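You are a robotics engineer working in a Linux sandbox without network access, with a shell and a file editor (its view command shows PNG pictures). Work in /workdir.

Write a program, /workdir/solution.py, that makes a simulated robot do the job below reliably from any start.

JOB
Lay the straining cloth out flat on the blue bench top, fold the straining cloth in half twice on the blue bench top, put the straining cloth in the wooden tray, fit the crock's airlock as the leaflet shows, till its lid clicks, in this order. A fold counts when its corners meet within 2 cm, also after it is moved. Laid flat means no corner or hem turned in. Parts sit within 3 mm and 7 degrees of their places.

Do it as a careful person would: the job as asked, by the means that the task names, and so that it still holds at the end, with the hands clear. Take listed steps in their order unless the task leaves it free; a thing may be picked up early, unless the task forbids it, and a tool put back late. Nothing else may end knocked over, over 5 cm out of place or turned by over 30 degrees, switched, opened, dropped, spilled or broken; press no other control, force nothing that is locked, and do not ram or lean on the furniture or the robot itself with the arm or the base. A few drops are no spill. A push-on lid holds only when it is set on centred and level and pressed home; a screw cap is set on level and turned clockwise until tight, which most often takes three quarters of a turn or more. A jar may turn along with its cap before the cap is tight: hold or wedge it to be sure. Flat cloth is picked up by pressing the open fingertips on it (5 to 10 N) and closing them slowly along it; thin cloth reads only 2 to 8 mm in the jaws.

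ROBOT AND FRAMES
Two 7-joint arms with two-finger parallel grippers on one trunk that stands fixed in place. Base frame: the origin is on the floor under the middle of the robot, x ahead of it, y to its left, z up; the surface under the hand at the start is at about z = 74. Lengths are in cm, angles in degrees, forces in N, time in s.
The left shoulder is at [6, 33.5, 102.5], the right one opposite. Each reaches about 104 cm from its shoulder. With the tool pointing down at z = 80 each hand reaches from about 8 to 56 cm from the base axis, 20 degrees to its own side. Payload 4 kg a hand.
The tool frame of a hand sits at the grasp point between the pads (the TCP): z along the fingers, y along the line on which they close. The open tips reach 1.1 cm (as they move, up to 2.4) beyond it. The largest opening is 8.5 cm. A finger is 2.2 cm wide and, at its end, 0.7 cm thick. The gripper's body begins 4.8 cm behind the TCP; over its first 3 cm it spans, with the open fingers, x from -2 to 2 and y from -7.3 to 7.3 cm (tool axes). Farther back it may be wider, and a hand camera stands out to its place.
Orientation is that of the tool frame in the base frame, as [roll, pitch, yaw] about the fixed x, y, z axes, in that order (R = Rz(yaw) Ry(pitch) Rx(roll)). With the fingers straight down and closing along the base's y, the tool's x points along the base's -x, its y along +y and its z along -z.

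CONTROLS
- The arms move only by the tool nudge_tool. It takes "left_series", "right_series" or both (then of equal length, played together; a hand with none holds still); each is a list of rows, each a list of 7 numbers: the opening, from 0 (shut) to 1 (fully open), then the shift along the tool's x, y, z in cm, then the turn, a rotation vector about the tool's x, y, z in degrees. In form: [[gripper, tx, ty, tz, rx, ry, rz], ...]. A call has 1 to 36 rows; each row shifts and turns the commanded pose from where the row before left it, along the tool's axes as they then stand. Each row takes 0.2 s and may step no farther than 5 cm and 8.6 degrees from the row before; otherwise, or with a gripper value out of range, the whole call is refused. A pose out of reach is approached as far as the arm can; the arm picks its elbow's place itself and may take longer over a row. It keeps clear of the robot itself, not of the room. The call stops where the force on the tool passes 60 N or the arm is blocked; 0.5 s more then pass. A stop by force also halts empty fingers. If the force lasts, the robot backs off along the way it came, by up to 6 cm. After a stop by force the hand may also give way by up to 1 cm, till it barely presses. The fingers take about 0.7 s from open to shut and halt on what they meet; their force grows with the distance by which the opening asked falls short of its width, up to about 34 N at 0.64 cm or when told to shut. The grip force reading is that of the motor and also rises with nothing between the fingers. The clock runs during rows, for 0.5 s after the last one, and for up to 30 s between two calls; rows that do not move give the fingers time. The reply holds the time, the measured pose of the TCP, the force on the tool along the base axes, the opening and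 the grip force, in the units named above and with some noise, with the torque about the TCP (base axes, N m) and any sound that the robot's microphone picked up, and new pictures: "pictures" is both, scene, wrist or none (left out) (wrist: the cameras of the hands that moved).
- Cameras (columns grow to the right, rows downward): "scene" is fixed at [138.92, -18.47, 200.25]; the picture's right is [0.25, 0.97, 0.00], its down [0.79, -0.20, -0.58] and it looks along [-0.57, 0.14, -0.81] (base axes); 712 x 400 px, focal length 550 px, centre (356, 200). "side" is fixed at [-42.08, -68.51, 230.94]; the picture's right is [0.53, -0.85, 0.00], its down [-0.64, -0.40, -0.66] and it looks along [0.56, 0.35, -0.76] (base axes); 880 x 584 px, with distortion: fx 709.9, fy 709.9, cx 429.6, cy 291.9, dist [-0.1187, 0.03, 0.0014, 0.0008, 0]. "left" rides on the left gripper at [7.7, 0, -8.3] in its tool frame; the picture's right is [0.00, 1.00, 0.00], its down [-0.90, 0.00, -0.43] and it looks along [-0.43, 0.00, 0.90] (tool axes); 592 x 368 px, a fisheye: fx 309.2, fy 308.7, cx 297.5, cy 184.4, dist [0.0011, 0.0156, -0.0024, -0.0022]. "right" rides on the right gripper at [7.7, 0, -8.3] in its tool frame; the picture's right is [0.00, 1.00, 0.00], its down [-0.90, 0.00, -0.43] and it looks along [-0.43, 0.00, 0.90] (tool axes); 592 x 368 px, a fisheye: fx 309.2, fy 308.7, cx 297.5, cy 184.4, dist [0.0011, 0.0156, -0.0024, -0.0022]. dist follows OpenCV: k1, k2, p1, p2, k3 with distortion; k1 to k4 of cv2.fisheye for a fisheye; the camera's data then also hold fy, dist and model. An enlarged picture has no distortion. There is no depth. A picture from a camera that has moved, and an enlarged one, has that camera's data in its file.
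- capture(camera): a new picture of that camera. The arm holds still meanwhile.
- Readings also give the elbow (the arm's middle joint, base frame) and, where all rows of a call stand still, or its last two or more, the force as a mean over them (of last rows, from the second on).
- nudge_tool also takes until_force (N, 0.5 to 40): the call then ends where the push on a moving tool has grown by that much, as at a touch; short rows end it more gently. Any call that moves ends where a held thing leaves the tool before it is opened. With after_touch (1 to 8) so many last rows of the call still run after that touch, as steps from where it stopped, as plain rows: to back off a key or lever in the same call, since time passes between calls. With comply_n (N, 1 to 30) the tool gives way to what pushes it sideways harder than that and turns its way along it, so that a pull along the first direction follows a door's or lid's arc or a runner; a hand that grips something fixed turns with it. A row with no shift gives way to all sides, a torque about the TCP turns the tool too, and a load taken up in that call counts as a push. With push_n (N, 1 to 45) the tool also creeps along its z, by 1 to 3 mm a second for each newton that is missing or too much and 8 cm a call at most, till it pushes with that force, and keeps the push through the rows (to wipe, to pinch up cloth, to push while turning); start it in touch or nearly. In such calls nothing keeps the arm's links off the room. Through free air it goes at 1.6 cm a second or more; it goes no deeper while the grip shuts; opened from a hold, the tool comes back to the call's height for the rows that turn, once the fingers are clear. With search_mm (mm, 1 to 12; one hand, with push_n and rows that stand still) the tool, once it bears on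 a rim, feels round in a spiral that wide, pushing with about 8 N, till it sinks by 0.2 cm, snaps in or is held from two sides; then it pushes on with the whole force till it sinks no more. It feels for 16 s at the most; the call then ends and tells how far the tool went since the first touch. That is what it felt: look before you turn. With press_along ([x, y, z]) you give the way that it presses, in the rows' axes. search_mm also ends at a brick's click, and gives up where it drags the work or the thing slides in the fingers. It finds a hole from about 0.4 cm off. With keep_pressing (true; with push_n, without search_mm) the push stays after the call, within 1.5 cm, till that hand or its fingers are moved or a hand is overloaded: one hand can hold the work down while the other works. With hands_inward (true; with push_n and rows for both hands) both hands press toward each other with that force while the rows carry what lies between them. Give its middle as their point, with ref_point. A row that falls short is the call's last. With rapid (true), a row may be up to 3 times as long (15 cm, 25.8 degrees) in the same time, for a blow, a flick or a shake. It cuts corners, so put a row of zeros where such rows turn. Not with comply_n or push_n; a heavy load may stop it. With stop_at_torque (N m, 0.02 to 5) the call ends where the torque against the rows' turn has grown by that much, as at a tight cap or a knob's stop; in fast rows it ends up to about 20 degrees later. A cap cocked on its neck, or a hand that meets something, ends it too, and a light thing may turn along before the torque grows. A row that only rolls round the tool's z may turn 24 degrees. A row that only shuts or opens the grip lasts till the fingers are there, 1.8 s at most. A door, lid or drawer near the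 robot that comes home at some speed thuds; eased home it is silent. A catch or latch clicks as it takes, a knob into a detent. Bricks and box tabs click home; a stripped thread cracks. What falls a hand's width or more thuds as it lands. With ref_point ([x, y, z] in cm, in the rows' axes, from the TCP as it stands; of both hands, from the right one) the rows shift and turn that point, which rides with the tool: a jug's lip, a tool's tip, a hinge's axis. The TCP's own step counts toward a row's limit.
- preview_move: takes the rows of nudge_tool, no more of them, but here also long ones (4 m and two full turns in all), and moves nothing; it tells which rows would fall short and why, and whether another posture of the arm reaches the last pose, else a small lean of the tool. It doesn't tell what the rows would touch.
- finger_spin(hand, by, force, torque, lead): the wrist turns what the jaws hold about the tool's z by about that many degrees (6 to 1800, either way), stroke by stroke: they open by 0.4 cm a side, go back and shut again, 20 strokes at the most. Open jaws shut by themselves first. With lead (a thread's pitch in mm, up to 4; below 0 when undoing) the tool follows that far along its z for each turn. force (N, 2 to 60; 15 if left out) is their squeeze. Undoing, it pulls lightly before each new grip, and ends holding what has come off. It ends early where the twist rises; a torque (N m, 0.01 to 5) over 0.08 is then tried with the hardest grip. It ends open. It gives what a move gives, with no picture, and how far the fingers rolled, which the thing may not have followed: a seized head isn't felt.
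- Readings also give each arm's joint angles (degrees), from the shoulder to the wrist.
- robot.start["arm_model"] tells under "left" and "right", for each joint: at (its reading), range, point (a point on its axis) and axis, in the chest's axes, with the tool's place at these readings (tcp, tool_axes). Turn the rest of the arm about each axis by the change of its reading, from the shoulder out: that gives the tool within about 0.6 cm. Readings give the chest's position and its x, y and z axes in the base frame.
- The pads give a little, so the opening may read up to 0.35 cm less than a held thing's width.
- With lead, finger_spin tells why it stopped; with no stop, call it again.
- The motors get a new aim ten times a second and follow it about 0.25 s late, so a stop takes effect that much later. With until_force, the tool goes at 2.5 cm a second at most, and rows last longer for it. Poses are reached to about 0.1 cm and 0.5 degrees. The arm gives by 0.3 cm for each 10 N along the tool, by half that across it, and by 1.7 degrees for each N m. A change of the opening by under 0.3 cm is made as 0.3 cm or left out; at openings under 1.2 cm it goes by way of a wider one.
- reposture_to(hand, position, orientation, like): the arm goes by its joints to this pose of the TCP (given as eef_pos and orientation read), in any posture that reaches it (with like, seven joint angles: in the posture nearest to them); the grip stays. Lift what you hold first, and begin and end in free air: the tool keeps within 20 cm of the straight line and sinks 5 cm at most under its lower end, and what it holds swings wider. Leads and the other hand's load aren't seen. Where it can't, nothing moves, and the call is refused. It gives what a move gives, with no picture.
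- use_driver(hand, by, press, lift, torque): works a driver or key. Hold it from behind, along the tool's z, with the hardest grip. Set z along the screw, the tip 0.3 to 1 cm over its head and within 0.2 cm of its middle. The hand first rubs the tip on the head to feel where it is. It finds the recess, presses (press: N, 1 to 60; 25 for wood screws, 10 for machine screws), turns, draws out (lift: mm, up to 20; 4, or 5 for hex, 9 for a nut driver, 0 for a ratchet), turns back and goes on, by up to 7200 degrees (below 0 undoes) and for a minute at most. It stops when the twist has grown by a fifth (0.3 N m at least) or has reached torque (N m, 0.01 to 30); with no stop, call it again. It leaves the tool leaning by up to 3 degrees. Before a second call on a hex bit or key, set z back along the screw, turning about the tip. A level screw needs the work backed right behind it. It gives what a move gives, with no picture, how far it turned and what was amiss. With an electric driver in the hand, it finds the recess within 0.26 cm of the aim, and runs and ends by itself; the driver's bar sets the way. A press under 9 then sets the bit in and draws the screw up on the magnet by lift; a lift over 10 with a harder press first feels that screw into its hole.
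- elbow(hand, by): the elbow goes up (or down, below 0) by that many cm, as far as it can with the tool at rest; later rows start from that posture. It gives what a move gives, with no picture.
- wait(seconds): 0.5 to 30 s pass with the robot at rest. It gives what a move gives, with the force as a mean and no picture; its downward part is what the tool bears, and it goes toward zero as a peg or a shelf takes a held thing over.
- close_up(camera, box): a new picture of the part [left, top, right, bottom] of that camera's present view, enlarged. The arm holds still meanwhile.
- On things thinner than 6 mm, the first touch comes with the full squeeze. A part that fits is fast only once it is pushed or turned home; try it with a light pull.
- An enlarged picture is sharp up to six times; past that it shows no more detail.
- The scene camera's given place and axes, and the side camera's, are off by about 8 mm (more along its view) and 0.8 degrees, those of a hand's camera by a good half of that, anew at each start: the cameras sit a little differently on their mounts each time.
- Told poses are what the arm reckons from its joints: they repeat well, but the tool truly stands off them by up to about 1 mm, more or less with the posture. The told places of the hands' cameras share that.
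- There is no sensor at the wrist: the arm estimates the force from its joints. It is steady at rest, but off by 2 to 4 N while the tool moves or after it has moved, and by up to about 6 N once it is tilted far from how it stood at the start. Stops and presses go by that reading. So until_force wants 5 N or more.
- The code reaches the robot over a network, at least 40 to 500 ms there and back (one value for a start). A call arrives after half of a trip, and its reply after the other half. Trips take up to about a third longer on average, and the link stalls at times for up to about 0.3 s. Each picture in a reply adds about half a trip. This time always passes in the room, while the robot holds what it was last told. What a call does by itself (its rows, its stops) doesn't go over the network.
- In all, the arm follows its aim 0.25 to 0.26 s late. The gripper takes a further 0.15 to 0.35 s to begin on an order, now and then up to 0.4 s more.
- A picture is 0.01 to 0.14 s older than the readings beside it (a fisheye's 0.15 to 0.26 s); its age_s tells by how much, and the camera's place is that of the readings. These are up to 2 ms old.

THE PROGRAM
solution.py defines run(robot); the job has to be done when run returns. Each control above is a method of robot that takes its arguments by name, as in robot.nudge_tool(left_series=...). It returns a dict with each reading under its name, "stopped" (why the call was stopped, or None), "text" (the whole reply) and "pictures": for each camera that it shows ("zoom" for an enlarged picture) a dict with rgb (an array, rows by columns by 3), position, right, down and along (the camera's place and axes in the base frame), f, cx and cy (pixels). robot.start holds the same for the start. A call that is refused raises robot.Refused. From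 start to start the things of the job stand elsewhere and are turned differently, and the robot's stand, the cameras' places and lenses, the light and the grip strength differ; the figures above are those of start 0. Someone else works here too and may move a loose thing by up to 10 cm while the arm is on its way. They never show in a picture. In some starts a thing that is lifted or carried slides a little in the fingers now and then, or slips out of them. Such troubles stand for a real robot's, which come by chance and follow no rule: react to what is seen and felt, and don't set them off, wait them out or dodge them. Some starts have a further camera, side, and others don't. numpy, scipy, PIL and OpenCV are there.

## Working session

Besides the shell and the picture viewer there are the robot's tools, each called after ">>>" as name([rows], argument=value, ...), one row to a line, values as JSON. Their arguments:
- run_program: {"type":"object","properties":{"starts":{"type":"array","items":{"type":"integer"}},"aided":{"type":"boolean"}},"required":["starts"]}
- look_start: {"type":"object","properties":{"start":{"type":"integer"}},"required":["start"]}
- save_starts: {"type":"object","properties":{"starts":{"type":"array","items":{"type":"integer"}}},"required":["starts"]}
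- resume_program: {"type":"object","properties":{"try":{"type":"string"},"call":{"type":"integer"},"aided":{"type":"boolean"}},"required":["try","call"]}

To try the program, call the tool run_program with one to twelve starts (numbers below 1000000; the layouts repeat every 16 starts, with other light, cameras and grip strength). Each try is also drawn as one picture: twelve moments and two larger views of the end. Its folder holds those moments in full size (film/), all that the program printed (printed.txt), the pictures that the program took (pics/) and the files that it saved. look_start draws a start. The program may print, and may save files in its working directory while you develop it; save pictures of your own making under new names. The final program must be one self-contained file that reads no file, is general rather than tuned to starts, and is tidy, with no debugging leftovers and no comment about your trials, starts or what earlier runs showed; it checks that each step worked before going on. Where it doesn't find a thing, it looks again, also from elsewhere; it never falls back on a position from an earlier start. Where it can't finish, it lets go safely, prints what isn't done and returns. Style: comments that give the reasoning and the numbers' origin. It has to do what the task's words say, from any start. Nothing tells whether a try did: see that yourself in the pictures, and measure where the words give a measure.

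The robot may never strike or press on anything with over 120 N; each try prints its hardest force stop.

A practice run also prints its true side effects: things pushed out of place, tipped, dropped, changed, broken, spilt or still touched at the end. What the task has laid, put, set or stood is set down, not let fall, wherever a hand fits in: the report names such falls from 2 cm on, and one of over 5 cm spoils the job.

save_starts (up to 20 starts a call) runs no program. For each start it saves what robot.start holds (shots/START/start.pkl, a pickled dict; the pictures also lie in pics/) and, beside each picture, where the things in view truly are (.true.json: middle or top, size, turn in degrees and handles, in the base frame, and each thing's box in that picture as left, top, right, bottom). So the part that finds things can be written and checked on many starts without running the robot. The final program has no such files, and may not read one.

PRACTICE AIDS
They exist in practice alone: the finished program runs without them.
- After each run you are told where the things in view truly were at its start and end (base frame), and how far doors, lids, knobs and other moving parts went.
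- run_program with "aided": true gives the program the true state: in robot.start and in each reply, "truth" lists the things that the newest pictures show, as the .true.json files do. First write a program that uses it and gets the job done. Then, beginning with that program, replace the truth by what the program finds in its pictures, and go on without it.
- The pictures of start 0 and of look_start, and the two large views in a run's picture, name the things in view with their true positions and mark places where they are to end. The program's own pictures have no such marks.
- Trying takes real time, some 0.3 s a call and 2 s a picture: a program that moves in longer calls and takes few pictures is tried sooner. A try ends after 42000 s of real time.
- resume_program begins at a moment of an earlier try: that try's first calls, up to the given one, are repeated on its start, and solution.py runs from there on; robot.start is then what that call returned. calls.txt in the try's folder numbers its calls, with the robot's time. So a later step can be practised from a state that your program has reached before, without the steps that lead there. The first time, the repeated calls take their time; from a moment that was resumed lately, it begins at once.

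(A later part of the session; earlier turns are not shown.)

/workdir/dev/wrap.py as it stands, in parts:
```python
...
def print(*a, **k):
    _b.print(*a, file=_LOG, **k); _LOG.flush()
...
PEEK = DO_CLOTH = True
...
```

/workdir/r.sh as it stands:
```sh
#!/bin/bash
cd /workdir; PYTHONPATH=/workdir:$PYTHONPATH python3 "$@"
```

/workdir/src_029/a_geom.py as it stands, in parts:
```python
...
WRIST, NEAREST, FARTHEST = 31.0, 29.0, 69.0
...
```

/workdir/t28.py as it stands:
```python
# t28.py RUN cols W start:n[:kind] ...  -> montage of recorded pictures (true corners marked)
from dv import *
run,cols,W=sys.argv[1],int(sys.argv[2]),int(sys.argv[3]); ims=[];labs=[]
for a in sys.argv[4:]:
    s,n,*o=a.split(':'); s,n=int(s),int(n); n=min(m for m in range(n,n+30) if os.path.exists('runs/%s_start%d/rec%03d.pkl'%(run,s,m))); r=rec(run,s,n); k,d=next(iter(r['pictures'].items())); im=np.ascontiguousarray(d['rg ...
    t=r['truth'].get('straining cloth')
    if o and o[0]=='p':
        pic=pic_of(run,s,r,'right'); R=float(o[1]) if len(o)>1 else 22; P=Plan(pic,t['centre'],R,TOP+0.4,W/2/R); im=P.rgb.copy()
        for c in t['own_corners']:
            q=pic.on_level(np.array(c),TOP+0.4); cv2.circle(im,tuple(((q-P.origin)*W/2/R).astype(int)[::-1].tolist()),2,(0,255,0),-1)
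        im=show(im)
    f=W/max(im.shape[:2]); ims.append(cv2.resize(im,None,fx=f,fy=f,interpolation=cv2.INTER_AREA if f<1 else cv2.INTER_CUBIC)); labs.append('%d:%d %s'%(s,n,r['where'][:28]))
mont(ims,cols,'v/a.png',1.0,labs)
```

```bash
cd /workdir; cat > t42.py <<'EOF'
# true corners at every PEEK/WRIST/SEEN from the end of fold 1 on
import re,sys,ast,numpy as np
def tr(l):
    m=re.search(r'TRUE (\[\[.*?\]\])',l); return np.array(ast.literal_eval(m.group(1))) if m else None
run=sys.argv[1]
for s in sys.argv[2:]:
    L=open('runs/%s_start%s/log.txt'%(run,s)).read().split('\n'); print('==',s); w=''; on=False
    for l in L:
        if l.startswith('  #'): w=l
        if l.startswith('MISSES'): on=True; print('   ',l)
        if l.startswith(('Starting','CLOTH')): 
            print('   ',l[:100]); on=False
        C=tr(l)
        if C is None or not on or 'NOW' in l[:10]: continue
        tag=l.split()[1] if l.startswith(('PEEK','WRIST')) else l.split()[0]
        if l.startswith('WRIST') and tag=='faced': continue
        print('%5s %-7s'%(w.split()[0],tag[:7]),' '.join('(%5.1f %5.1f %4.1f)'%tuple(c-(0,0,74)) for c in C))
EOF
python3 t42.py 029 60 62 58 61 53 48
```

```text
== 60
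    MISSES [0.56 0.74 0.5  0.54] [0.29 0.32]
 #177 slid    ( 45.4  -9.7  0.2) ( 45.4  -9.9  0.1) ( 84.1  -7.8  0.1) ( 83.8  -7.1  0.1)
 #181 TRUE    ( 45.4  -9.7  0.2) ( 45.4  -9.9  0.1) ( 84.1  -7.8  0.1) ( 83.8  -7.1  0.1)
 #186 slid    ( 40.6 -11.1 -0.2) ( 40.6 -11.3 -0.4) ( 79.3  -9.6  0.1) ( 79.0  -8.9  0.1)
 #190 TRUE    ( 40.6 -11.1 -0.2) ( 40.6 -11.3 -0.4) ( 79.3  -9.6  0.1) ( 79.0  -8.9  0.1)
 #199 beside  ( 40.6 -11.1 -0.2) ( 40.6 -11.3 -0.4) ( 79.3  -9.6  0.1) ( 79.0  -8.9  0.1)
 #203 faced   ( 40.4 -10.6  0.8) ( 40.5 -10.8  0.6) ( 79.3  -9.6  0.1) ( 79.0  -8.9  0.1)
 #205 pulled  ( 37.9 -11.0  1.5) ( 38.0 -11.2  1.3) ( 77.1 -10.0  0.1) ( 76.8  -9.4  0.1)
 #213 arch4   ( 63.6 -11.8 15.5) ( 63.8 -12.3 15.6) ( 77.1 -10.0  0.1) ( 76.8  -9.4  0.1)
 #215 FAR     ( 69.5 -12.1  9.8) ( 69.8 -12.5  9.8) ( 77.1 -10.0  0.1) ( 76.8  -9.4  0.1)
 #217 down    ( 76.4 -13.0  3.7) ( 76.9 -13.5  3.6) ( 77.3 -10.0  0.1) ( 77.0  -9.4  0.1)
 #219 half    ( 76.4 -13.0  3.6) ( 76.9 -13.4  3.6) ( 77.5  -9.7  0.1) ( 77.2  -9.1  0.1)
 #221 free    ( 78.6 -11.8  0.6) ( 77.9 -11.9  0.7) ( 77.5  -9.7  0.1) ( 77.2  -9.0  0.1)
 #225 TRUE    ( 78.6 -11.8  0.6) ( 77.9 -11.9  0.7) ( 77.5  -9.7  0.1) ( 77.2  -9.0  0.1)
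    MISSES [2.6  1.89] [0.9]
    Starting over with the cloth: the corners of the fold do not meet
    CLOTH FAILED Traceback (most recent call last):
    CLOTH END 784.2 {'fit the float', 'fit the bung', 'fit the cup', 'fit the ring', 'fit the lid', 'lay
== 62
    MISSES [0.75 0.22 0.33 0.45] [0.42 0.23]
 #186 slid    ( 45.3 -15.8  0.8) ( 45.6 -15.4  0.1) ( 84.1 -12.2  0.1) ( 83.8 -12.2  0.5)
 #193 TRUE    ( 45.3 -15.8  0.8) ( 45.6 -15.4  0.1) ( 84.1 -12.2  0.1) ( 83.8 -12.2  0.5)
 #198 slid    ( 40.5 -17.0  0.5) ( 40.8 -16.7  0.0) ( 79.3 -14.7  0.1) ( 79.0 -14.7  0.5)
 #200 TRUE    ( 40.5 -17.0  0.5) ( 40.8 -16.7  0.0) ( 79.3 -14.7  0.1) ( 79.0 -14.7  0.5)
 #210 beside  ( 40.5 -17.0  0.5) ( 40.8 -16.7  0.0) ( 79.3 -14.7  0.1) ( 79.0 -14.7  0.5)
 #214 faced   ( 40.5 -16.6  0.6) ( 40.7 -16.5  0.6) ( 79.3 -14.7  0.1) ( 79.0 -14.7  0.5)
 #216 pulled  ( 38.0 -17.1  1.5) ( 38.3 -16.9  1.5) ( 77.5 -15.5  0.1) ( 77.2 -15.5  0.5)
 #224 arch4   ( 63.5 -18.1 15.6) ( 63.4 -17.9 15.6) ( 77.3 -15.4  0.1) ( 77.0 -15.4  0.5)
 #226 FAR     ( 69.3 -18.2  9.9) ( 69.2 -18.1  9.9) ( 77.3 -15.4  0.1) ( 77.0 -15.4  0.5)
 #228 down    ( 76.0 -18.9  3.6) ( 75.9 -18.9  3.6) ( 77.4 -15.4  0.1) ( 77.0 -15.4  0.5)
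 #230 half    ( 75.9 -18.9  3.6) ( 75.8 -18.9  3.6) ( 77.3 -15.4  0.1) ( 77.0 -15.4  0.5)
 #232 free    ( 76.9 -17.7  0.5) ( 76.7 -17.8  0.8) ( 77.3 -15.4  0.1) ( 77.0 -15.4  0.4)
 #236 TRUE    ( 76.9 -17.7  0.5) ( 76.7 -17.8  0.8) ( 77.3 -15.4  0.1) ( 77.0 -15.4  0.4)
    MISSES [ 2.4  -0.04] [0.46]
    Starting over with the cloth: the corners of the fold do not meet
    CLOTH FAILED Traceback (most recent call last):
    CLOTH END 783.9 {'fit the float', 'fit the ring', 'fold it twice', 'fit the bung', 'fit the cup', 'f
== 58
    MISSES [0.19 0.6  0.86 0.6 ] [0.25 0.24]
 #177 slid    ( 40.5   0.8  0.5) ( 40.6   0.9  0.1) ( 79.7   1.9  0.1) ( 79.4   2.3  0.2)
 #181 TRUE    ( 40.5   0.8  0.5) ( 40.6   0.9  0.1) ( 79.7   1.9  0.1) ( 79.4   2.3  0.2)
 #186 slid    ( 34.8   0.1  0.2) ( 35.2   0.2 -0.4) ( 74.5   0.6  0.1) ( 74.1   1.0  0.2)
 #188 TRUE    ( 34.8   0.1  0.2) ( 35.2   0.2 -0.4) ( 74.5   0.6  0.1) ( 74.1   1.0  0.2)
 #197 beside  ( 34.8   0.1  0.2) ( 35.2   0.2 -0.4) ( 74.5   0.6  0.1) ( 74.1   1.0  0.2)
 #202 faced   ( 35.0   0.5  1.9) ( 35.3   0.6  1.8) ( 74.5   0.6  0.1) ( 74.1   1.0  0.2)
 #204 pulled  ( 32.7   0.2  2.8) ( 33.0   0.2  2.7) ( 72.1   0.3  0.1) ( 71.7   0.7  0.2)
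 #211 arch4   ( 58.7  -0.5 17.3) ( 58.7  -0.7 17.3) ( 72.0   0.3  0.1) ( 71.7   0.7  0.2)
 #213 FAR     ( 64.5  -0.8 11.8) ( 64.7  -1.0 11.8) ( 72.0   0.3  0.1) ( 71.7   0.7  0.2)
 #215 down    ( 70.9  -0.8  5.7) ( 71.1  -1.0  5.7) ( 72.1   0.3  0.1) ( 71.7   0.7  0.2)
 #217 half    ( 70.9  -0.6  5.7) ( 71.2  -0.9  5.7) ( 72.1   0.3  0.1) ( 71.7   0.7  0.3)
 #219 free    ( 72.1   1.5  0.1) ( 72.6   1.4  0.3) ( 72.0   0.3  0.1) ( 71.7   0.7  0.2)
 #223 TRUE    ( 72.1   1.5  0.1) ( 72.6   1.4  0.3) ( 72.0   0.3  0.1) ( 71.7   0.7  0.2)
    MISSES [ 1.56 -0.07] [1.04]
 #228 slid    ( 39.1  -1.2  0.1) ( 39.0   0.3  0.1) ( 40.5  -0.5  0.1) ( 40.1  -0.8  0.2)
 #230 TRUE    ( 39.1  -1.2  0.1) ( 39.0   0.3  0.1) ( 40.5  -0.5  0.1) ( 40.1  -0.8  0.2)
 #235 slid    ( 34.8  -2.0  0.0) ( 34.7  -0.5 -0.1) ( 36.2  -1.4  0.0) ( 35.9  -1.7  0.1)
 #239 TRUE    ( 34.8  -2.0  0.0) ( 34.7  -0.5 -0.1) ( 36.2  -1.4  0.0) ( 35.9  -1.7  0.1)
 #257 beside  ( 34.8  -2.0  0.0) ( 34.7  -0.5 -0.1) ( 36.2  -1.4  0.0) ( 35.9  -1.7  0.1)
 #261 faced   ( 34.8  -1.3  1.7) ( 34.8   0.3  2.3) ( 36.2  -0.9  1.8) ( 35.9  -1.1  1.8)
 #267 hung    ( 34.2  -1.0 16.0) ( 34.5   0.6 16.6) ( 34.2  -0.2 15.1) ( 34.2  -0.5 15.2)
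 #269 down    ( 74.4  -1.6  6.3) ( 74.1  -0.3  7.5) ( 73.4  -1.2  6.2) ( 73.6  -1.3  6.1)
 #271 half    ( 74.4  -1.5  6.3) ( 74.1  -0.3  7.6) ( 73.4  -1.1  6.2) ( 73.6  -1.2  6.1)
 #273 free    ( 76.2   0.2  1.6) ( 77.1   2.1  0.5) ( 74.7   0.7  1.3) ( 75.0   0.6  1.1)
 #278 TRUE    ( 76.2   0.2  1.6) ( 77.1   2.1  0.5) ( 74.7   0.7  1.3) ( 75.0   0.6  1.1)
 #283 pinned  ( 76.3   0.1  0.9) ( 77.3   2.0  0.5) ( 74.9   0.7  0.9) ( 75.2   0.6  0.8)
 #285 patted  ( 76.3   0.2  1.4) ( 77.2   2.0  0.5) ( 74.8   0.7  1.1) ( 75.1   0.6  1.0)
    CLOTH END 602.4 {'fit the lid', 'fit the bung', 'fit the ring', 'fit the cup', 'fit the float'} {'na
== 61
    MISSES [0.61 1.14 0.93 0.2 ] [1.21 1.88]
 #170 slid    ( 35.8 -10.8  0.1) ( 36.0 -11.8  0.1) ( 74.9  -9.6  0.1) ( 72.4  -9.5  1.5)
 #174 TRUE    ( 35.8 -10.8  0.1) ( 36.0 -11.8  0.1) ( 74.9  -9.6  0.1) ( 72.4  -9.5  1.5)
 #179 slid    ( 30.7 -12.3 -1.0) ( 30.6 -13.3 -0.7) ( 69.6 -11.8  0.1) ( 67.1 -11.6  1.4)
 #181 TRUE    ( 30.7 -12.3 -1.0) ( 30.6 -13.3 -0.7) ( 69.6 -11.8  0.1) ( 67.1 -11.6  1.4)
 #190 beside  ( 30.7 -12.3 -1.0) ( 30.6 -13.3 -0.7) ( 69.6 -11.8  0.1) ( 67.1 -11.6  1.4)
 #195 faced   ( 30.0 -11.6  0.5) ( 30.3 -12.5 -0.8) ( 69.4 -11.8  0.1) ( 66.9 -11.6  1.5)
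 #197 pulled  ( 27.5 -12.0  1.5) ( 29.0 -12.3 -2.6) ( 67.1 -12.4  0.1) ( 64.6 -12.1  1.4)
 #205 arch4   ( 54.0 -13.2 15.8) ( 46.2 -25.8  7.5) ( 66.2 -12.0  0.1) ( 63.7 -12.0  1.4)
 #207 FAR     ( 60.2 -13.3  9.8) ( 50.3 -26.0  4.5) ( 66.2 -12.0  0.1) ( 63.7 -12.0  1.4)
 #209 down    ( 65.8 -15.6  3.1) ( 54.8 -26.6  2.2) ( 66.2 -11.9  0.1) ( 63.6 -12.0  1.4)
 #211 half    ( 65.8 -15.6  3.2) ( 54.9 -26.5  1.3) ( 66.2 -11.9  0.1) ( 63.6 -12.0  1.4)
 #213 free    ( 67.3 -15.6  0.8) ( 54.9 -26.5  1.3) ( 66.2 -11.9  0.1) ( 63.6 -12.0  1.5)
 #217 TRUE    ( 67.3 -15.6  0.8) ( 54.9 -26.5  1.3) ( 66.2 -11.9  0.1) ( 63.6 -12.0  1.5)
    Starting over with the cloth: the cloth has lost its shape
    CLOTH FAILED Traceback (most recent call last):
    CLOTH END 771.3 {'fit the lid', 'fit the ring', 'fold it twice', 'put it in the tray', 'fit the bung
== 53
    MISSES [0.2  0.82 0.71 0.95] [0.67 0.44]
 #168 slid    ( 40.9  -4.5  0.1) ( 74.7  -1.6  0.1) ( 75.1  -1.4  0.2) ( 41.3  -4.4  0.4)
 #172 TRUE    ( 40.9  -4.5  0.1) ( 74.7  -1.6  0.1) ( 75.1  -1.4  0.2) ( 41.3  -4.4  0.4)
 #177 slid    ( 35.4  -6.0 -0.8) ( 69.4  -4.7  0.1) ( 69.8  -4.6  0.2) ( 35.6  -5.9  0.2)
 #179 TRUE    ( 35.4  -6.0 -0.8) ( 69.4  -4.7  0.1) ( 69.8  -4.6  0.2) ( 35.6  -5.9  0.2)
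 #188 beside  ( 35.4  -6.0 -0.8) ( 69.4  -4.7  0.1) ( 69.8  -4.6  0.2) ( 35.6  -5.9  0.2)
 #192 faced   ( 35.2  -5.6  0.5) ( 69.3  -4.8  0.1) ( 69.7  -4.6  0.2) ( 35.6  -5.5  0.6)
 #194 pulled  ( 32.7  -6.0  1.5) ( 67.2  -5.3  0.1) ( 67.6  -5.1  0.3) ( 33.2  -5.9  1.5)
 #201 arch4   ( 56.1  -7.8 14.2) ( 66.6  -5.2  0.1) ( 67.0  -5.0  0.3) ( 55.7  -7.3 13.7)
 #203 FAR     ( 61.6  -8.0  8.8) ( 66.7  -5.2  0.1) ( 67.0  -5.0  0.3) ( 60.9  -7.6  8.6)
 #205 down    ( 66.8  -9.4  3.1) ( 66.7  -5.2  0.1) ( 67.0  -5.0  0.3) ( 66.0  -9.0  3.1)
 #207 half    ( 66.8  -9.4  3.0) ( 66.7  -5.2  0.1) ( 67.0  -5.0  0.3) ( 66.0  -9.0  3.0)
 #209 free    ( 67.2  -8.4  0.8) ( 66.7  -5.2  0.1) ( 67.0  -5.0  0.4) ( 66.9  -8.2  0.4)
 #213 TRUE    ( 67.2  -8.4  0.8) ( 66.7  -5.2  0.1) ( 67.0  -5.0  0.4) ( 66.9  -8.2  0.4)
    MISSES [0.21 0.22] [0.5]
 #218 slid    ( 43.1  -4.7  0.9) ( 40.1  -5.3  0.1) ( 39.9  -4.9  0.4) ( 43.0  -5.0  0.4)
 #220 TRUE    ( 43.1  -4.7  0.9) ( 40.1  -5.3  0.1) ( 39.9  -4.9  0.4) ( 43.0  -5.0  0.4)
 #225 slid    ( 37.5  -5.6  0.9) ( 34.7  -6.1 -0.8) ( 34.3  -5.8 -0.3) ( 37.5  -6.0  0.5)
 #229 TRUE    ( 37.5  -5.6  0.9) ( 34.7  -6.1 -0.8) ( 34.3  -5.8 -0.3) ( 37.5  -6.0  0.5)
 #248 beside  ( 37.5  -5.6  0.9) ( 34.7  -6.1 -0.8) ( 34.3  -5.8 -0.3) ( 37.5  -6.0  0.5)
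 #253 faced   ( 37.4  -5.2  2.2) ( 34.6  -5.6  1.8) ( 34.4  -5.3  2.0) ( 37.6  -5.6  1.9)
 #259 hung    ( 36.0  -3.7 12.5) ( 34.4  -5.1 16.7) ( 34.5  -4.7 16.7) ( 34.9  -3.7 12.3)
 #261 down    ( 76.8  -3.7  3.1) ( 78.3  -6.1  7.2) ( 77.9  -5.7  7.2) ( 76.2  -4.1  3.4)
 #263 half    ( 76.7  -3.3  3.4) ( 78.3  -5.8  7.1) ( 77.9  -5.3  7.1) ( 76.1  -3.8  3.5)
 #265 free    ( 78.5  -2.7  0.5) ( 81.5  -3.1  0.8) ( 81.6  -2.6  0.5) ( 77.8  -2.7  0.7)
 #270 TRUE    ( 78.5  -2.7  0.5) ( 81.5  -3.1  0.8) ( 81.6  -2.6  0.5) ( 77.8  -2.7  0.7)
 #275 pinned  ( 78.7  -3.3  0.4) ( 81.6  -3.6  0.7) ( 81.7  -3.2  0.5) ( 77.9  -3.2  0.5)
 #277 patted  ( 78.6  -2.9  0.5) ( 81.6  -3.3  0.7) ( 81.6  -2.7  0.5) ( 77.8  -2.9  0.6)
    CLOTH END 509.3 {'fit the float', 'fit the bung', 'fit the ring', 'fit the lid', 'fit the cup'} {'na
== 48
    MISSES [0.57 0.57 0.43 0.43] [0.15 0.12]
 #187 slid    ( 40.1 -10.1  0.2) ( 39.9 -10.0  0.4) ( 78.8  -6.6  0.3) ( 79.0  -6.6  0.1)
 #191 TRUE    ( 40.1 -10.1  0.2) ( 39.9 -10.0  0.4) ( 78.8  -6.6  0.3) ( 79.0  -6.6  0.1)
 #196 slid    ( 35.4 -11.4 -0.2) ( 35.2 -11.3 -0.1) ( 74.0  -8.7  0.3) ( 74.1  -8.6  0.1)
 #198 TRUE    ( 35.4 -11.4 -0.2) ( 35.2 -11.3 -0.1) ( 74.0  -8.7  0.3) ( 74.1  -8.6  0.1)
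 #207 beside  ( 35.4 -11.4 -0.2) ( 35.2 -11.3 -0.1) ( 74.0  -8.7  0.3) ( 74.1  -8.6  0.1)
 #212 faced   ( 35.3 -11.0 -0.3) ( 35.1 -10.9  0.4) ( 73.9  -8.7  0.3) ( 74.1  -8.6  0.1)
 #214 pulled  ( 33.0 -11.7  0.8) ( 32.7 -11.4  1.4) ( 72.1  -9.7  0.3) ( 72.3  -9.7  0.1)
    Starting over with the cloth: a move was stopped: stopped in row 5 (left hand): the held thing left 
    CLOTH FAILED Traceback (most recent call last):
    CLOTH END 765.1 {'fit the ring', 'fit the bung', 'put it in the tray', 'fit the cup', 'fit the lid',
```

```bash
cd /workdir; cat > t43.py <<'EOF'
# fold 2: held corners relative to the left TCP, and landing error
import re,sys,ast,numpy as np
from scipy.spatial.distance import pdist
def tr(l):
    m=re.search(r'TRUE (\[\[.*?\]\])',l); return np.array(ast.literal_eval(m.group(1))) if m else None
run=sys.argv[1]
for s in sys.argv[2:]:
    L=open('runs/%s_start%s/log.txt'%(run,s)).read().split('\n'); w=''; on=False; P={}; out=[]; top=None
    for l in L:
        if l.startswith('  #'):
            w=l
            for h,p,F,g,f in re.findall(r'\| ([lr]) p(\[.*?\]) F(\[.*?\]) g([\d.]+)/(\d+)',l): P[h]=(np.array(ast.literal_eval(p)),float(g),int(f),ast.literal_eval(F))
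        if l.startswith('MISSES'):
            if on: print('%3s'%s,*out); on=False; out=[]
            elif l.count('.')>4: on=True; out=[]; top=None
        if l.startswith(('Starting','CLOTH')):
            if on: print('%3s'%s,*out)
            on=False
        C=tr(l)
        if C is None or not on or not l.startswith(('PEEK','WRIST')): continue
        tag=l.split()[1]
        if tag=='beside': o=np.argsort(C[:,0]); top,low=o[:2],o[2:]; out=['skew %4.1f ov %.1f'%(np.degrees(np.arctan2(*(C[low].mean(0)-C[top].mean(0))[1::-1])),0)]; y0=C[top,1].mean()
        if top is None or (l.startswith('WRIST') and tag=='faced') or tag=='half': continue
        T=C[top].mean(0)
        if tag=='beside': continue
        if tag=='free': out.append('| ERR %.1f %.1f'%tuple((T-C[low].mean(0))[:2])); continue
        out.append('| %s %4.1f %4.1f %4.1f'%(tag[:3],*(T-P['l'][0])))
        if tag=='faced': out.append('dy %.1f W %.1f g %.2f/%d %.2f/%d'%(T[1]-y0,P['l'][0][1]-P['r'][0][1],*P['l'][1:3],*P['r'][1:3]))
        if tag=='pulled': out.append('Fy %d %d'%(P['l'][3][1],P['r'][3][1]))
EOF
python3 t43.py 022 2 7 12 9 14 5 4 51 1 6 8; echo; python3 t43.py 029 63 60 62 71 48 67 58 59 61 53 66 57
```

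```text
  2 skew  0.6 ov 0.0 | fac  0.2  0.6  0.2 dy 0.3 W 16.9 g 0.23/43 0.84/18 | pul  0.3  0.5  0.2 Fy 2 1 | arc -0.0  0.6  0.0 | dow -0.2  0.4  0.4 | ERR -0.3 -0.5
  7 skew  1.0 ov 0.0 | fac  0.1  1.0  0.2 dy 0.5 W 17.4 g 0.24/29 0.24/29 | pul  0.1  0.8  0.3 Fy 7 2 | arc  0.0  0.8  0.3 | dow -0.1  0.7  0.8 | ERR 0.6 -0.2
 12 skew  3.5 ov 0.0 | fac  0.2  0.4  0.2 dy 0.4 W 17.5 g 0.24/40 0.24/41 | pul  0.2  0.3  0.2 Fy 3 -3 | arc -0.2  0.4  0.0 | dow -0.2  0.3  0.2 | ERR -0.2 -0.4
  9 skew  0.0 ov 0.0 | fac  0.3  0.4  0.2 dy 0.3 W 17.4 g 0.24/31 0.29/30 | pul  0.4  0.5  0.2 Fy -1 0 | arc -0.2  0.6  0.1 | dow -0.4  0.4  0.3 | ERR -0.6 -0.3
 14 skew  1.5 ov 0.0 | fac  0.5  0.6  0.0 dy 0.4 W 17.5 g 0.23/41 0.23/41 | pul  0.5  0.3  0.2 Fy -4 -1 | arc -0.2  0.7 -0.2 | dow -0.6  0.5  0.0 | ERR 0.1 -0.8
  5 skew  0.7 ov 0.0 | fac  0.1  0.8  0.3 dy -0.2 W 15.4 g 0.24/29 0.24/29 | pul  0.2  0.9  0.4 Fy 1 1 | arc -0.1  0.8  0.2 | dow -0.2  0.6  0.7 | ERR 0.4 0.1
  4 skew  0.6 ov 0.0 | fac  0.4  1.2  0.5 dy 0.4 W 16.8 g 0.24/36 0.24/36 | pul  0.5  1.3  0.5 Fy -3 -2 | arc -0.3  1.4  0.3 | dow -0.4  1.1  0.9 | ERR -0.1 0.7
 51 skew  0.2 ov 0.0 | fac  0.4  0.8  0.3 dy 0.0 W 18.0 g 0.25/25 0.29/25 | pul  0.5  0.7  0.4 Fy -1 -1 | arc -0.2  0.9  0.1 | dow -0.5  0.5  0.6 | ERR -0.8 0.2
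  1 skew -0.6 ov 0.0 | fac -0.1  0.2  0.1 dy -0.3 W 18.1 g 0.24/29 0.24/30 | pul  0.0  0.3  0.1 Fy 2 -1 | arc -0.0  0.2  0.2 | dow -0.1  0.2  0.2 | ERR -0.1 -0.4
  6 skew -0.5 ov 0.0 | fac -0.1  0.4  0.2 dy -0.1 W 18.4 g 0.25/28 0.25/28 | pul -0.1  0.4  0.1 Fy 1 -2 | arc -0.1  0.4  0.2 | dow -0.0  0.3  0.3 | ERR 0.6 -0.4
  8 skew  0.8 ov 0.0 | fac  0.5  0.6  0.2 dy 0.2 W 17.7 g 0.24/24 0.28/24 | pul  0.5  0.6  0.2 Fy 0 -2 | arc -0.4  0.9 -0.2 | dow -0.7  0.7  0.1 | ERR 0.6 -1.1

 63 skew  3.3 ov 0.0 | fac -0.1 -1.8 -0.7 dy 0.4 W 16.6 g 0.20/41 0.24/41 | pul -0.3 -1.9 -0.6 Fy -2 1 | arc  0.0 -1.8 -0.8 | dow  0.5 -1.4 -1.2 | ERR 0.5 -3.2
 60 skew  2.9 ov 0.0 | fac -0.1 -1.4 -0.6 dy 0.5 W 16.9 g 0.22/26 0.22/26 | pul -0.2 -1.4 -0.6 Fy -1 0 | arc  0.1 -1.4 -0.8 | dow  0.5 -1.1 -1.0 | ERR 0.9 -2.5
 62 skew  3.2 ov 0.0 | fac  0.1 -1.9 -0.6 dy 0.3 W 16.3 g 0.18/29 0.22/29 | pul -0.1 -1.8 -0.6 Fy 0 1 | arc  0.2 -1.7 -0.8 | dow  0.8 -1.3 -1.1 | ERR -0.3 -2.3
 71 skew -0.1 ov 0.0 | fac -0.1  1.1  0.5 dy 0.5 W 15.2 g 0.28/29 0.24/29 | pul  0.0  1.1  0.4 Fy 0 4 | arc -0.1  1.1  0.5 | dow -0.2  0.8  0.8 | ERR 0.1 0.7
 48 skew  4.0 ov 0.0 | fac -0.2 -2.2 -1.1 dy 0.4 W 16.5 g 0.07/23 0.29/23 | pul -0.2 -2.4 -1.2 Fy 1 -2
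 67 skew  1.9 ov 0.0 | fac -0.0  1.2  0.5 dy 0.2 W 16.5 g 0.28/29 0.24/29 | pul  0.0  1.2  0.5 Fy 2 0 | arc  0.0  1.1  0.8 | dow  0.0  0.8  1.0 | ERR 0.4 0.4
 58 skew  0.9 ov 0.0 | fac -0.2  1.4  0.6 dy 0.4 W 13.5 g 0.27/28 0.27/29 | pul -0.1  1.4  0.7 Fy 0 3 | arc  0.1  1.2  0.9 | dow  0.2  0.9  1.3 | ERR 0.5 0.9
 59 skew  2.8 ov 0.0 | fac -0.1  0.9  0.4 dy 0.2 W 14.4 g 0.23/39 0.23/40 | pul  0.0  1.0  0.3 Fy 0 1 | arc  0.0  0.9  0.5 | dow -0.1  0.7  0.8 | ERR 0.7 0.2
 61 skew  1.7 ov 0.0 | fac -0.5 -2.4 -1.4 dy 0.8 W 16.1 g 0.20/38 0.28/38 | pul  0.1 -2.0 -2.6 Fy 2 0 | arc -3.6 -8.3 -4.6 | dow -4.9 -7.0 -1.8 | ERR -3.8 -9.1
 53 skew  2.2 ov 0.0 | fac -0.3 -1.8 -0.8 dy 0.4 W 18.7 g 0.21/41 0.23/41 | pul -0.3 -1.8 -0.7 Fy -2 -3 | arc  0.1 -1.8 -0.6 | dow  0.3 -1.4 -1.4 | ERR 0.2 -3.2
 66 skew  2.0 ov 0.0 | fac -0.1  1.0  0.4 dy 0.4 W 15.9 g 0.24/32 0.29/32 | pul -0.1  1.1  0.5 Fy 0 -1 | arc  0.0  0.9  0.8 | dow  0.1  0.7  0.9 | ERR 0.3 0.4
 57 skew  2.3 ov 0.0 | fac  0.1  1.1  0.5 dy 0.3 W 18.0 g 0.28/34 0.24/34 | pul  0.1  1.0  0.5 Fy 0 0 | arc  0.0  1.1  0.6 | dow  0.0  0.8  1.0 | ERR 0.2 0.5
```

```bash
cd /workdir; sed -n '353,425p' runs/029_start60/log.txt | grep -v NOW | sed -E 's/ J\[[^]]*\]//g' | cut -c1-260
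```

```text
  #172 t372.4 slide<quarter_turn<fold_twice | l p[61.5, -13.5, 79.9] F[-1, -1, 2] g1.48/0 | r p[67.3, -43.1, 79.8] F[1, 0, 3] g1.48/0
  #173 t373.9 slide<quarter_turn<fold_twice | l p[61.6, -13.5, 76.9] F[-1, 1, 8] g1.48/0 | r p[67.4, -43.2, 76.8] F[-2, -2, 12] g1.48/0
  #174 t379.2 slide<quarter_turn<fold_twice | l p[52.5, -13.8, 76.2] F[2, 1, 13] g1.63/1 | r p[77.3, -32.3, 76.2] F[-1, -2, 10] g1.66/0
  #175 t384.4 slide<quarter_turn<fold_twice | l p[49.7, -19.9, 76.2] F[-1, 4, 11] g1.63/1 | r p[79.7, -13.0, 76.7] F[-4, -4, 10] g1.59/0
  #176 t386.6 slide<quarter_turn<fold_twice | l p[47.3, -20.5, 83.1] F[-2, 0, 2] g1.41/0 | r p[81.5, -12.4, 84.0] F[0, 0, 2] g1.48/0
  #177 capture peek<slide<quarter_turn
PEEK slid TRUE [[45.4, -9.7, 74.2], [45.4, -9.9, 74.1], [84.1, -7.8, 74.1], [83.8, -7.1, 74.1]] top 75.5 open 0.48
  #178 t391.0 see_cloth<see<quarter_turn | l p[48.4, 31.1, 101.6] F[0, 1, 0] g8.47/0 | r p[59.9, -32.1, 114.8] F[0, 0, 1] g8.51/0
  #179 t392.0 see_cloth<see<quarter_turn | l p[48.4, 31.0, 101.6] F[0, 1, 0] g8.47/0
  #180 t393.0 see_cloth<see<quarter_turn | l p[49.0, 31.0, 102.0] F[-1, 0, 0] g8.47/0
  #181 close_up enlarged<see_cloth<see
SEEN open 0.48 angle 3.5 size [39.  17.2] gaps [0.1 0.2 0.1 0.7] sides [-0.3  0.2  0.   0.2] spill 0.7 corners [[45.2, -10.0], [45.1, -26.9], [84.3, -24.4], [84.3, -7.2]] 
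     TRUE [[45.4, -9.7, 74.2], [45.4, -9.9, 74.1], [84.1, -7.8, 74.1], [83.8, -7.1, 74.1]] top 75.5 open 0.48
  #182 t399.5 slide<slide_near_side<at_edge | l p[52.1, -13.0, 79.9] F[-3, 0, 1] g1.48/0 | r p[51.1, -23.3, 79.3] F[1, -1, 2] g1.44/0
  #183 t401.1 slide<slide_near_side<at_edge | l p[52.2, -13.0, 76.8] F[-3, 2, 8] g1.52/0 | r p[51.2, -23.4, 76.0] F[0, -2, 8] g1.66/0
  #184 t403.9 slide<slide_near_side<at_edge | l p[47.4, -14.2, 76.0] F[3, 1, 11] g1.66/1 | r p[45.8, -23.4, 75.9] F[5, -1, 17] g1.78/2
  #185 t405.4 slide<slide_near_side<at_edge | l p[47.2, -12.2, 83.2] F[-1, 0, 3] g1.41/0 | r p[44.9, -25.4, 83.2] F[0, 0, 2] g1.44/0
  #186 capture peek<slide<slide_near_side
PEEK slid TRUE [[40.6, -11.1, 73.8], [40.6, -11.3, 73.6], [79.3, -9.6, 74.1], [79.0, -8.9, 74.1]] top 76.3 open 0.48
  #187 t410.0 see_cloth<see<at_edge | l p[48.3, 31.3, 101.4] F[-2, 0, 0] g8.51/0 | r p[59.6, -32.6, 115.0] F[0, 0, 2] g8.51/0
  #188 t410.9 see_cloth<see<at_edge | l p[48.3, 31.3, 101.4] F[-3, 0, 0] g8.51/0 | r p[59.6, -32.6, 115.1] F[0, 0, 2] g8.51/0
  #189 t411.9 see_cloth<see<at_edge | l p[49.0, 30.9, 102.0] F[-2, 0, 0] g8.51/0 | r p[60.2, -32.2, 115.2] F[-1, -1, 2] g8.51/0
  #190 close_up enlarged<see_cloth<see
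SEEN open 0.47 angle 0.0 size [39.  17.2] gaps [2.4 0.  0.  0.6] sides [ 0.2 -0.  -0.1  0.3] spill 0.8 corners [[40.2, -9.0], [40.2, -26.4], [79.2, -26.1], [79.4, -9.0]] 
     TRUE [[40.6, -11.1, 73.8], [40.6, -11.3, 73.6], [79.3, -9.6, 74.1], [79.0, -8.9, 74.1]] top 76.3 open 0.48
  #191 t416.0 take_corners<fold<fold_twice | l p[58.0, 4.0, 100.7] F[-2, 0, 2] g6.51/0 | r p[58.1, -39.5, 100.8] F[0, 0, 3] g6.51/0
  #192 t417.1 lift_elbow<take_corners<fold | l p[58.0, 4.1, 100.7] F[-2, 0, 2] g6.51/0 | left hand out of reach, approached as far as the arm can: row 1
  #193 t418.9 take_corners<fold<fold_twice | l p[55.0, -5.4, 97.0] F[-3, 0, 2] g6.51/0 | r p[55.0, -30.1, 97.1] F[0, 0, 4] g6.51/0
  #194 t420.6 take_corners<fold<fold_twice | l p[46.8, -5.3, 93.8] F[-3, 1, 1] g6.51/0 | r p[46.7, -30.1, 94.0] F[-1, 0, 5] g6.51/0
  #195 t422.6 take_corners<fold<fold_twice | l p[42.8, -5.7, 88.8] F[-3, 0, 2] g6.51/0 | r p[42.8, -29.7, 88.9] F[-1, 1, 4] g6.51/0
  #196 t424.4 take_corners<fold<fold_twice | l p[39.7, -6.2, 82.7] F[-3, 0, 3] g6.51/0 | r p[39.6, -29.2, 83.0] F[-1, 0, 4] g6.51/0
  #197 t426.1 take_corners<fold<fold_twice | l p[39.6, -6.2, 74.3] F[-4, 1, 2] g6.51/0 | r p[39.5, -29.2, 74.5] F[-1, -1, 4] g6.51/0
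  #198 capture wrists<take_corners<fold
  #199 capture wrists<take_corners<fold
WRIST beside TRUE [[40.6, -11.1, 73.8], [40.6, -11.3, 73.6], [79.3, -9.6, 74.1], [79.0, -8.9, 74.1]] top 76.3 open 0.48
  #200 t431.9 take_corners<fold<fold_twice | l p[40.6, -9.3, 75.3] F[-4, -2, 5] g0.22/26 | r p[40.5, -26.2, 75.2] F[-1, 0, 5] g0.22/26
  #201 capture wrists<take_corners<fold
  #202 capture wrists<take_corners<fold
WRIST faced TRUE [[40.4, -10.6, 74.8], [40.5, -10.8, 74.6], [79.3, -9.6, 74.1], [79.0, -8.9, 74.1]] top 75.5 open 0.5
  #203 close_up peek<take_corners<fold
PEEK faced TRUE [[40.4, -10.6, 74.8], [40.5, -10.8, 74.6], [79.3, -9.6, 74.1], [79.0, -8.9, 74.1]] top 75.5 open 0.5
  #204 t434.7 fold<fold_twice<put_cloth_away | l p[38.2, -9.7, 76.0] F[-2, -1, 1] g0.22/27 | r p[38.2, -25.7, 76.2] F[-1, 0, 4] g0.22/26
  #205 close_up peek<fold<fold_twice
PEEK pulled TRUE [[37.9, -11.0, 75.5], [38.0, -11.2, 75.3], [77.1, -10.0, 74.1], [76.8, -9.4, 74.1]] top 76.5 open 0.48
  #206 t436.9 fold<fold_twice<put_cloth_away | l p[40.1, -9.8, 80.4] F[-3, 0, 0] g0.22/27 | r p[40.0, -25.8, 80.3] F[-1, -1, 3] g0.22/27
  #207 t438.7 fold<fold_twice<put_cloth_away | l p[43.9, -9.9, 86.5] F[-3, 0, 2] g0.22/27 | r p[43.7, -25.8, 86.3] F[-1, 0, 3] g0.22/26
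```

```bash
cd /workdir; ./r.sh t28.py 029 4 330 60:181:p 60:190:p 62:193:p 62:200:p 53:172:p 53:179:p 48:191:p 48:198:p 58:181:p 58:188:p 61:174:p 61:181:p; for s in 62 53 48 61 63 58 71 59; do grep -B8 "WRIST beside" runs/029_start$s/log.txt >/dev/null; awk '/^MISSES/{n++} n==1&&/^SEEN/{print}' runs/029_start$s/log.txt | head -3 | cut -c1-200; echo; done
```

```text
SEEN open 0.49 angle 5.5 size [39.  17.2] gaps [0.1 0.3 0.1 0.3] sides [-0.2  0.4 -0.3  0.3] spill 0.6 corners [[45.1, -15.8], [45.5, -32.8], [84.7, -28.9], [84.2, -12.0]] 
SEEN open 0.47 angle -0.5 size [39.  17.2] gaps [2.4 0.1 0.1 0.2] sides [-0.3  0.3 -0.2  0. ] spill 0.4 corners [[40.3, -14.5], [39.8, -31.4], [79.1, -31.6], [79.3, -14.6]] 
SEEN open 0.26 angle 1.0 size [19.5 17.2] gaps [0.1 0.4 0.5 0.1] sides [-0.3 -0.2  2.2 -0.5] spill 1.7 corners [[58.1, -16.1], [57.5, -33.0], [76.7, -34.9], [77.0, -15.5]] 

SEEN open 0.50 angle 5.0 size [34.4 19.5] gaps [0.1 0.2 0.1 0.3] sides [0.  0.2 0.  0.3] spill 0.7 corners [[41.0, -4.2], [41.7, -23.7], [76.1, -20.6], [75.6, -1.0]] 
SEEN open 0.48 angle -2.0 size [34.4 19.5] gaps [2.1 0.2 0.1 0.2] sides [-0.1 -0.2  0.2 -0.2] spill 0.6 corners [[36.0, -3.4], [34.9, -22.8], [69.1, -23.9], [70.2, -4.3]] 
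SEEN open 0.27 angle 1.0 size [17.2 19.5] gaps [0.2 0.2 0.4 0.1] sides [-0.3  0.1  0.4 -0.4] spill 2.5 corners [[50.5, -5.8], [50.1, -25.0], [67.4, -24.7], [67.3, -4.8]] 

SEEN open 0.49 angle 4.5 size [39.  17.2] gaps [0.  0.2 0.2 0.3] sides [-0.3  0.5 -0.3  0.1] spill 0.7 corners [[39.8, -10.2], [40.2, -27.1], [79.5, -23.6], [78.8, -6.8]] 
SEEN open 0.47 angle -0.5 size [39.  17.2] gaps [2.9 0.1 0.2 0.4] sides [-0.2  0.3 -0.1  0.1] spill 0.6 corners [[35.0, -8.5], [34.8, -25.5], [74.1, -25.7], [74.0, -8.6]] 
SEEN open 0.19 None 

SEEN open 0.51 angle 4.5 size [39.  17.2] gaps [0.3 0.  0.1 1.4] sides [-0.6  0.8  0.2  0.6] spill 1.3 corners [[35.4, -10.9], [36.3, -27.5], [76.1, -24.8], [74.8, -7.5]] 
SEEN open 0.48 angle -1.5 size [39.  17.2] gaps [3.1 0.2 0.  1.5] sides [-0.4  0.7  0.4  0.3] spill 1.2 corners [[30.3, -9.3], [29.9, -26.1], [69.5, -27.3], [69.6, -9.7]] 
SEEN open 0.28 angle 6.5 size [19.5 17.2] gaps [0.7 0.3 0.3 1.4] sides [-0.3  0.5  0.4 -0.4] spill 3.7 corners [[46.8, -12.9], [47.8, -29.8], [67.7, -27.6], [65.7, -10.1]] 

SEEN open 0.48 angle 2.0 size [39.  17.2] gaps [0.2 0.3 0.1 0.4] sides [-0.5  0.5 -0.1  0. ] spill 0.5 corners [[41.1, -14.9], [40.5, -31.6], [80.0, -29.8], [80.1, -12.7]] 
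SEEN open 0.47 angle -0.5 size [39.  17.2] gaps [2.5 0.1 0.1 0.4] sides [-0.  -0.2 -0.1  0.1] spill 0.7 corners [[35.2, -14.3], [35.1, -31.5], [73.9, -31.6], [74.4, -14.5]] 

SEEN open 0.51 angle 1.5 size [39.  17.2] gaps [0.1 0.1 0.4 0.2] sides [-0.5  0.8 -0.1  0. ] spill 1.0 corners [[40.5, 0.4], [40.6, -16.3], [80.4, -15.1], [79.5, 1.9]] 
SEEN open 0.48 angle 1.5 size [39.  17.2] gaps [0.1 0.6 0.3 0.3] sides [-3.   0.1 -0.1  0.7] spill 0.8 corners [[34.6, -0.5], [35.0, -14.7], [74.1, -16.7], [74.3, 0.4]] 
SEEN open 0.25 angle 1.0 size [19.5 17.2] gaps [0.1 0.1 1.  0.9] sides [-0.1 -0.7  1.5 -0.5] spill 1.0 corners [[53.5, 0.3], [53.7, -16.9], [72.5, -16.8], [72.4, 1.8]] 

SEEN open 0.49 angle 1.5 size [39.  17.2] gaps [0.1 0.2 0.1 0.5] sides [-0.3  0.5 -0.4  0.7] spill 0.9 corners [[45.8, 5.5], [45.2, -11.3], [84.7, -10.0], [85.5, 6.8]] 
SEEN open 0.48 angle -1.0 size [39.  17.2] gaps [0.3 0.3 0.1 0.6] sides [-1.1  0.5 -0.3 -0.1] spill 0.6 corners [[40.9, 5.0], [39.3, -11.0], [78.8, -11.2], [79.8, 5.7]] 
SEEN open 0.25 angle 0.5 size [19.5 17.2] gaps [0.1 0.2 0.8 0. ] sides [-0.2  0.3 -0.2 -0. ] spill 0.7 corners [[57.9, 5.1], [58.1, -11.9], [77.9, -11.7], [77.4, 5.3]] 

SEEN open 0.49 angle 5.5 size [39.  17.2] gaps [0.  0.3 0.1 0.3] sides [-0.1  0.5 -0.2  0.3] spill 0.8 corners [[35.3, -20.2], [35.6, -37.3], [74.9, -33.4], [74.4, -16.4]] 
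SEEN open 0.48 angle 0.5 size [39.  17.2] gaps [0.6 0.  0.1 0.3] sides [-2.2  0.1 -0.2  0.4] spill 0.7 corners [[30.1, -21.5], [30.2, -36.5], [69.3, -36.0], [69.4, -19.0]] 
SEEN open 0.25 angle 1.5 size [19.5 17.2] gaps [0.1 0.1 0.4 0. ] sides [-0.3  0.1 -0.1  0.1] spill 0.4 corners [[47.8, -20.3], [48.5, -37.2], [68.1, -37.0], [67.4, -19.9]] 
```

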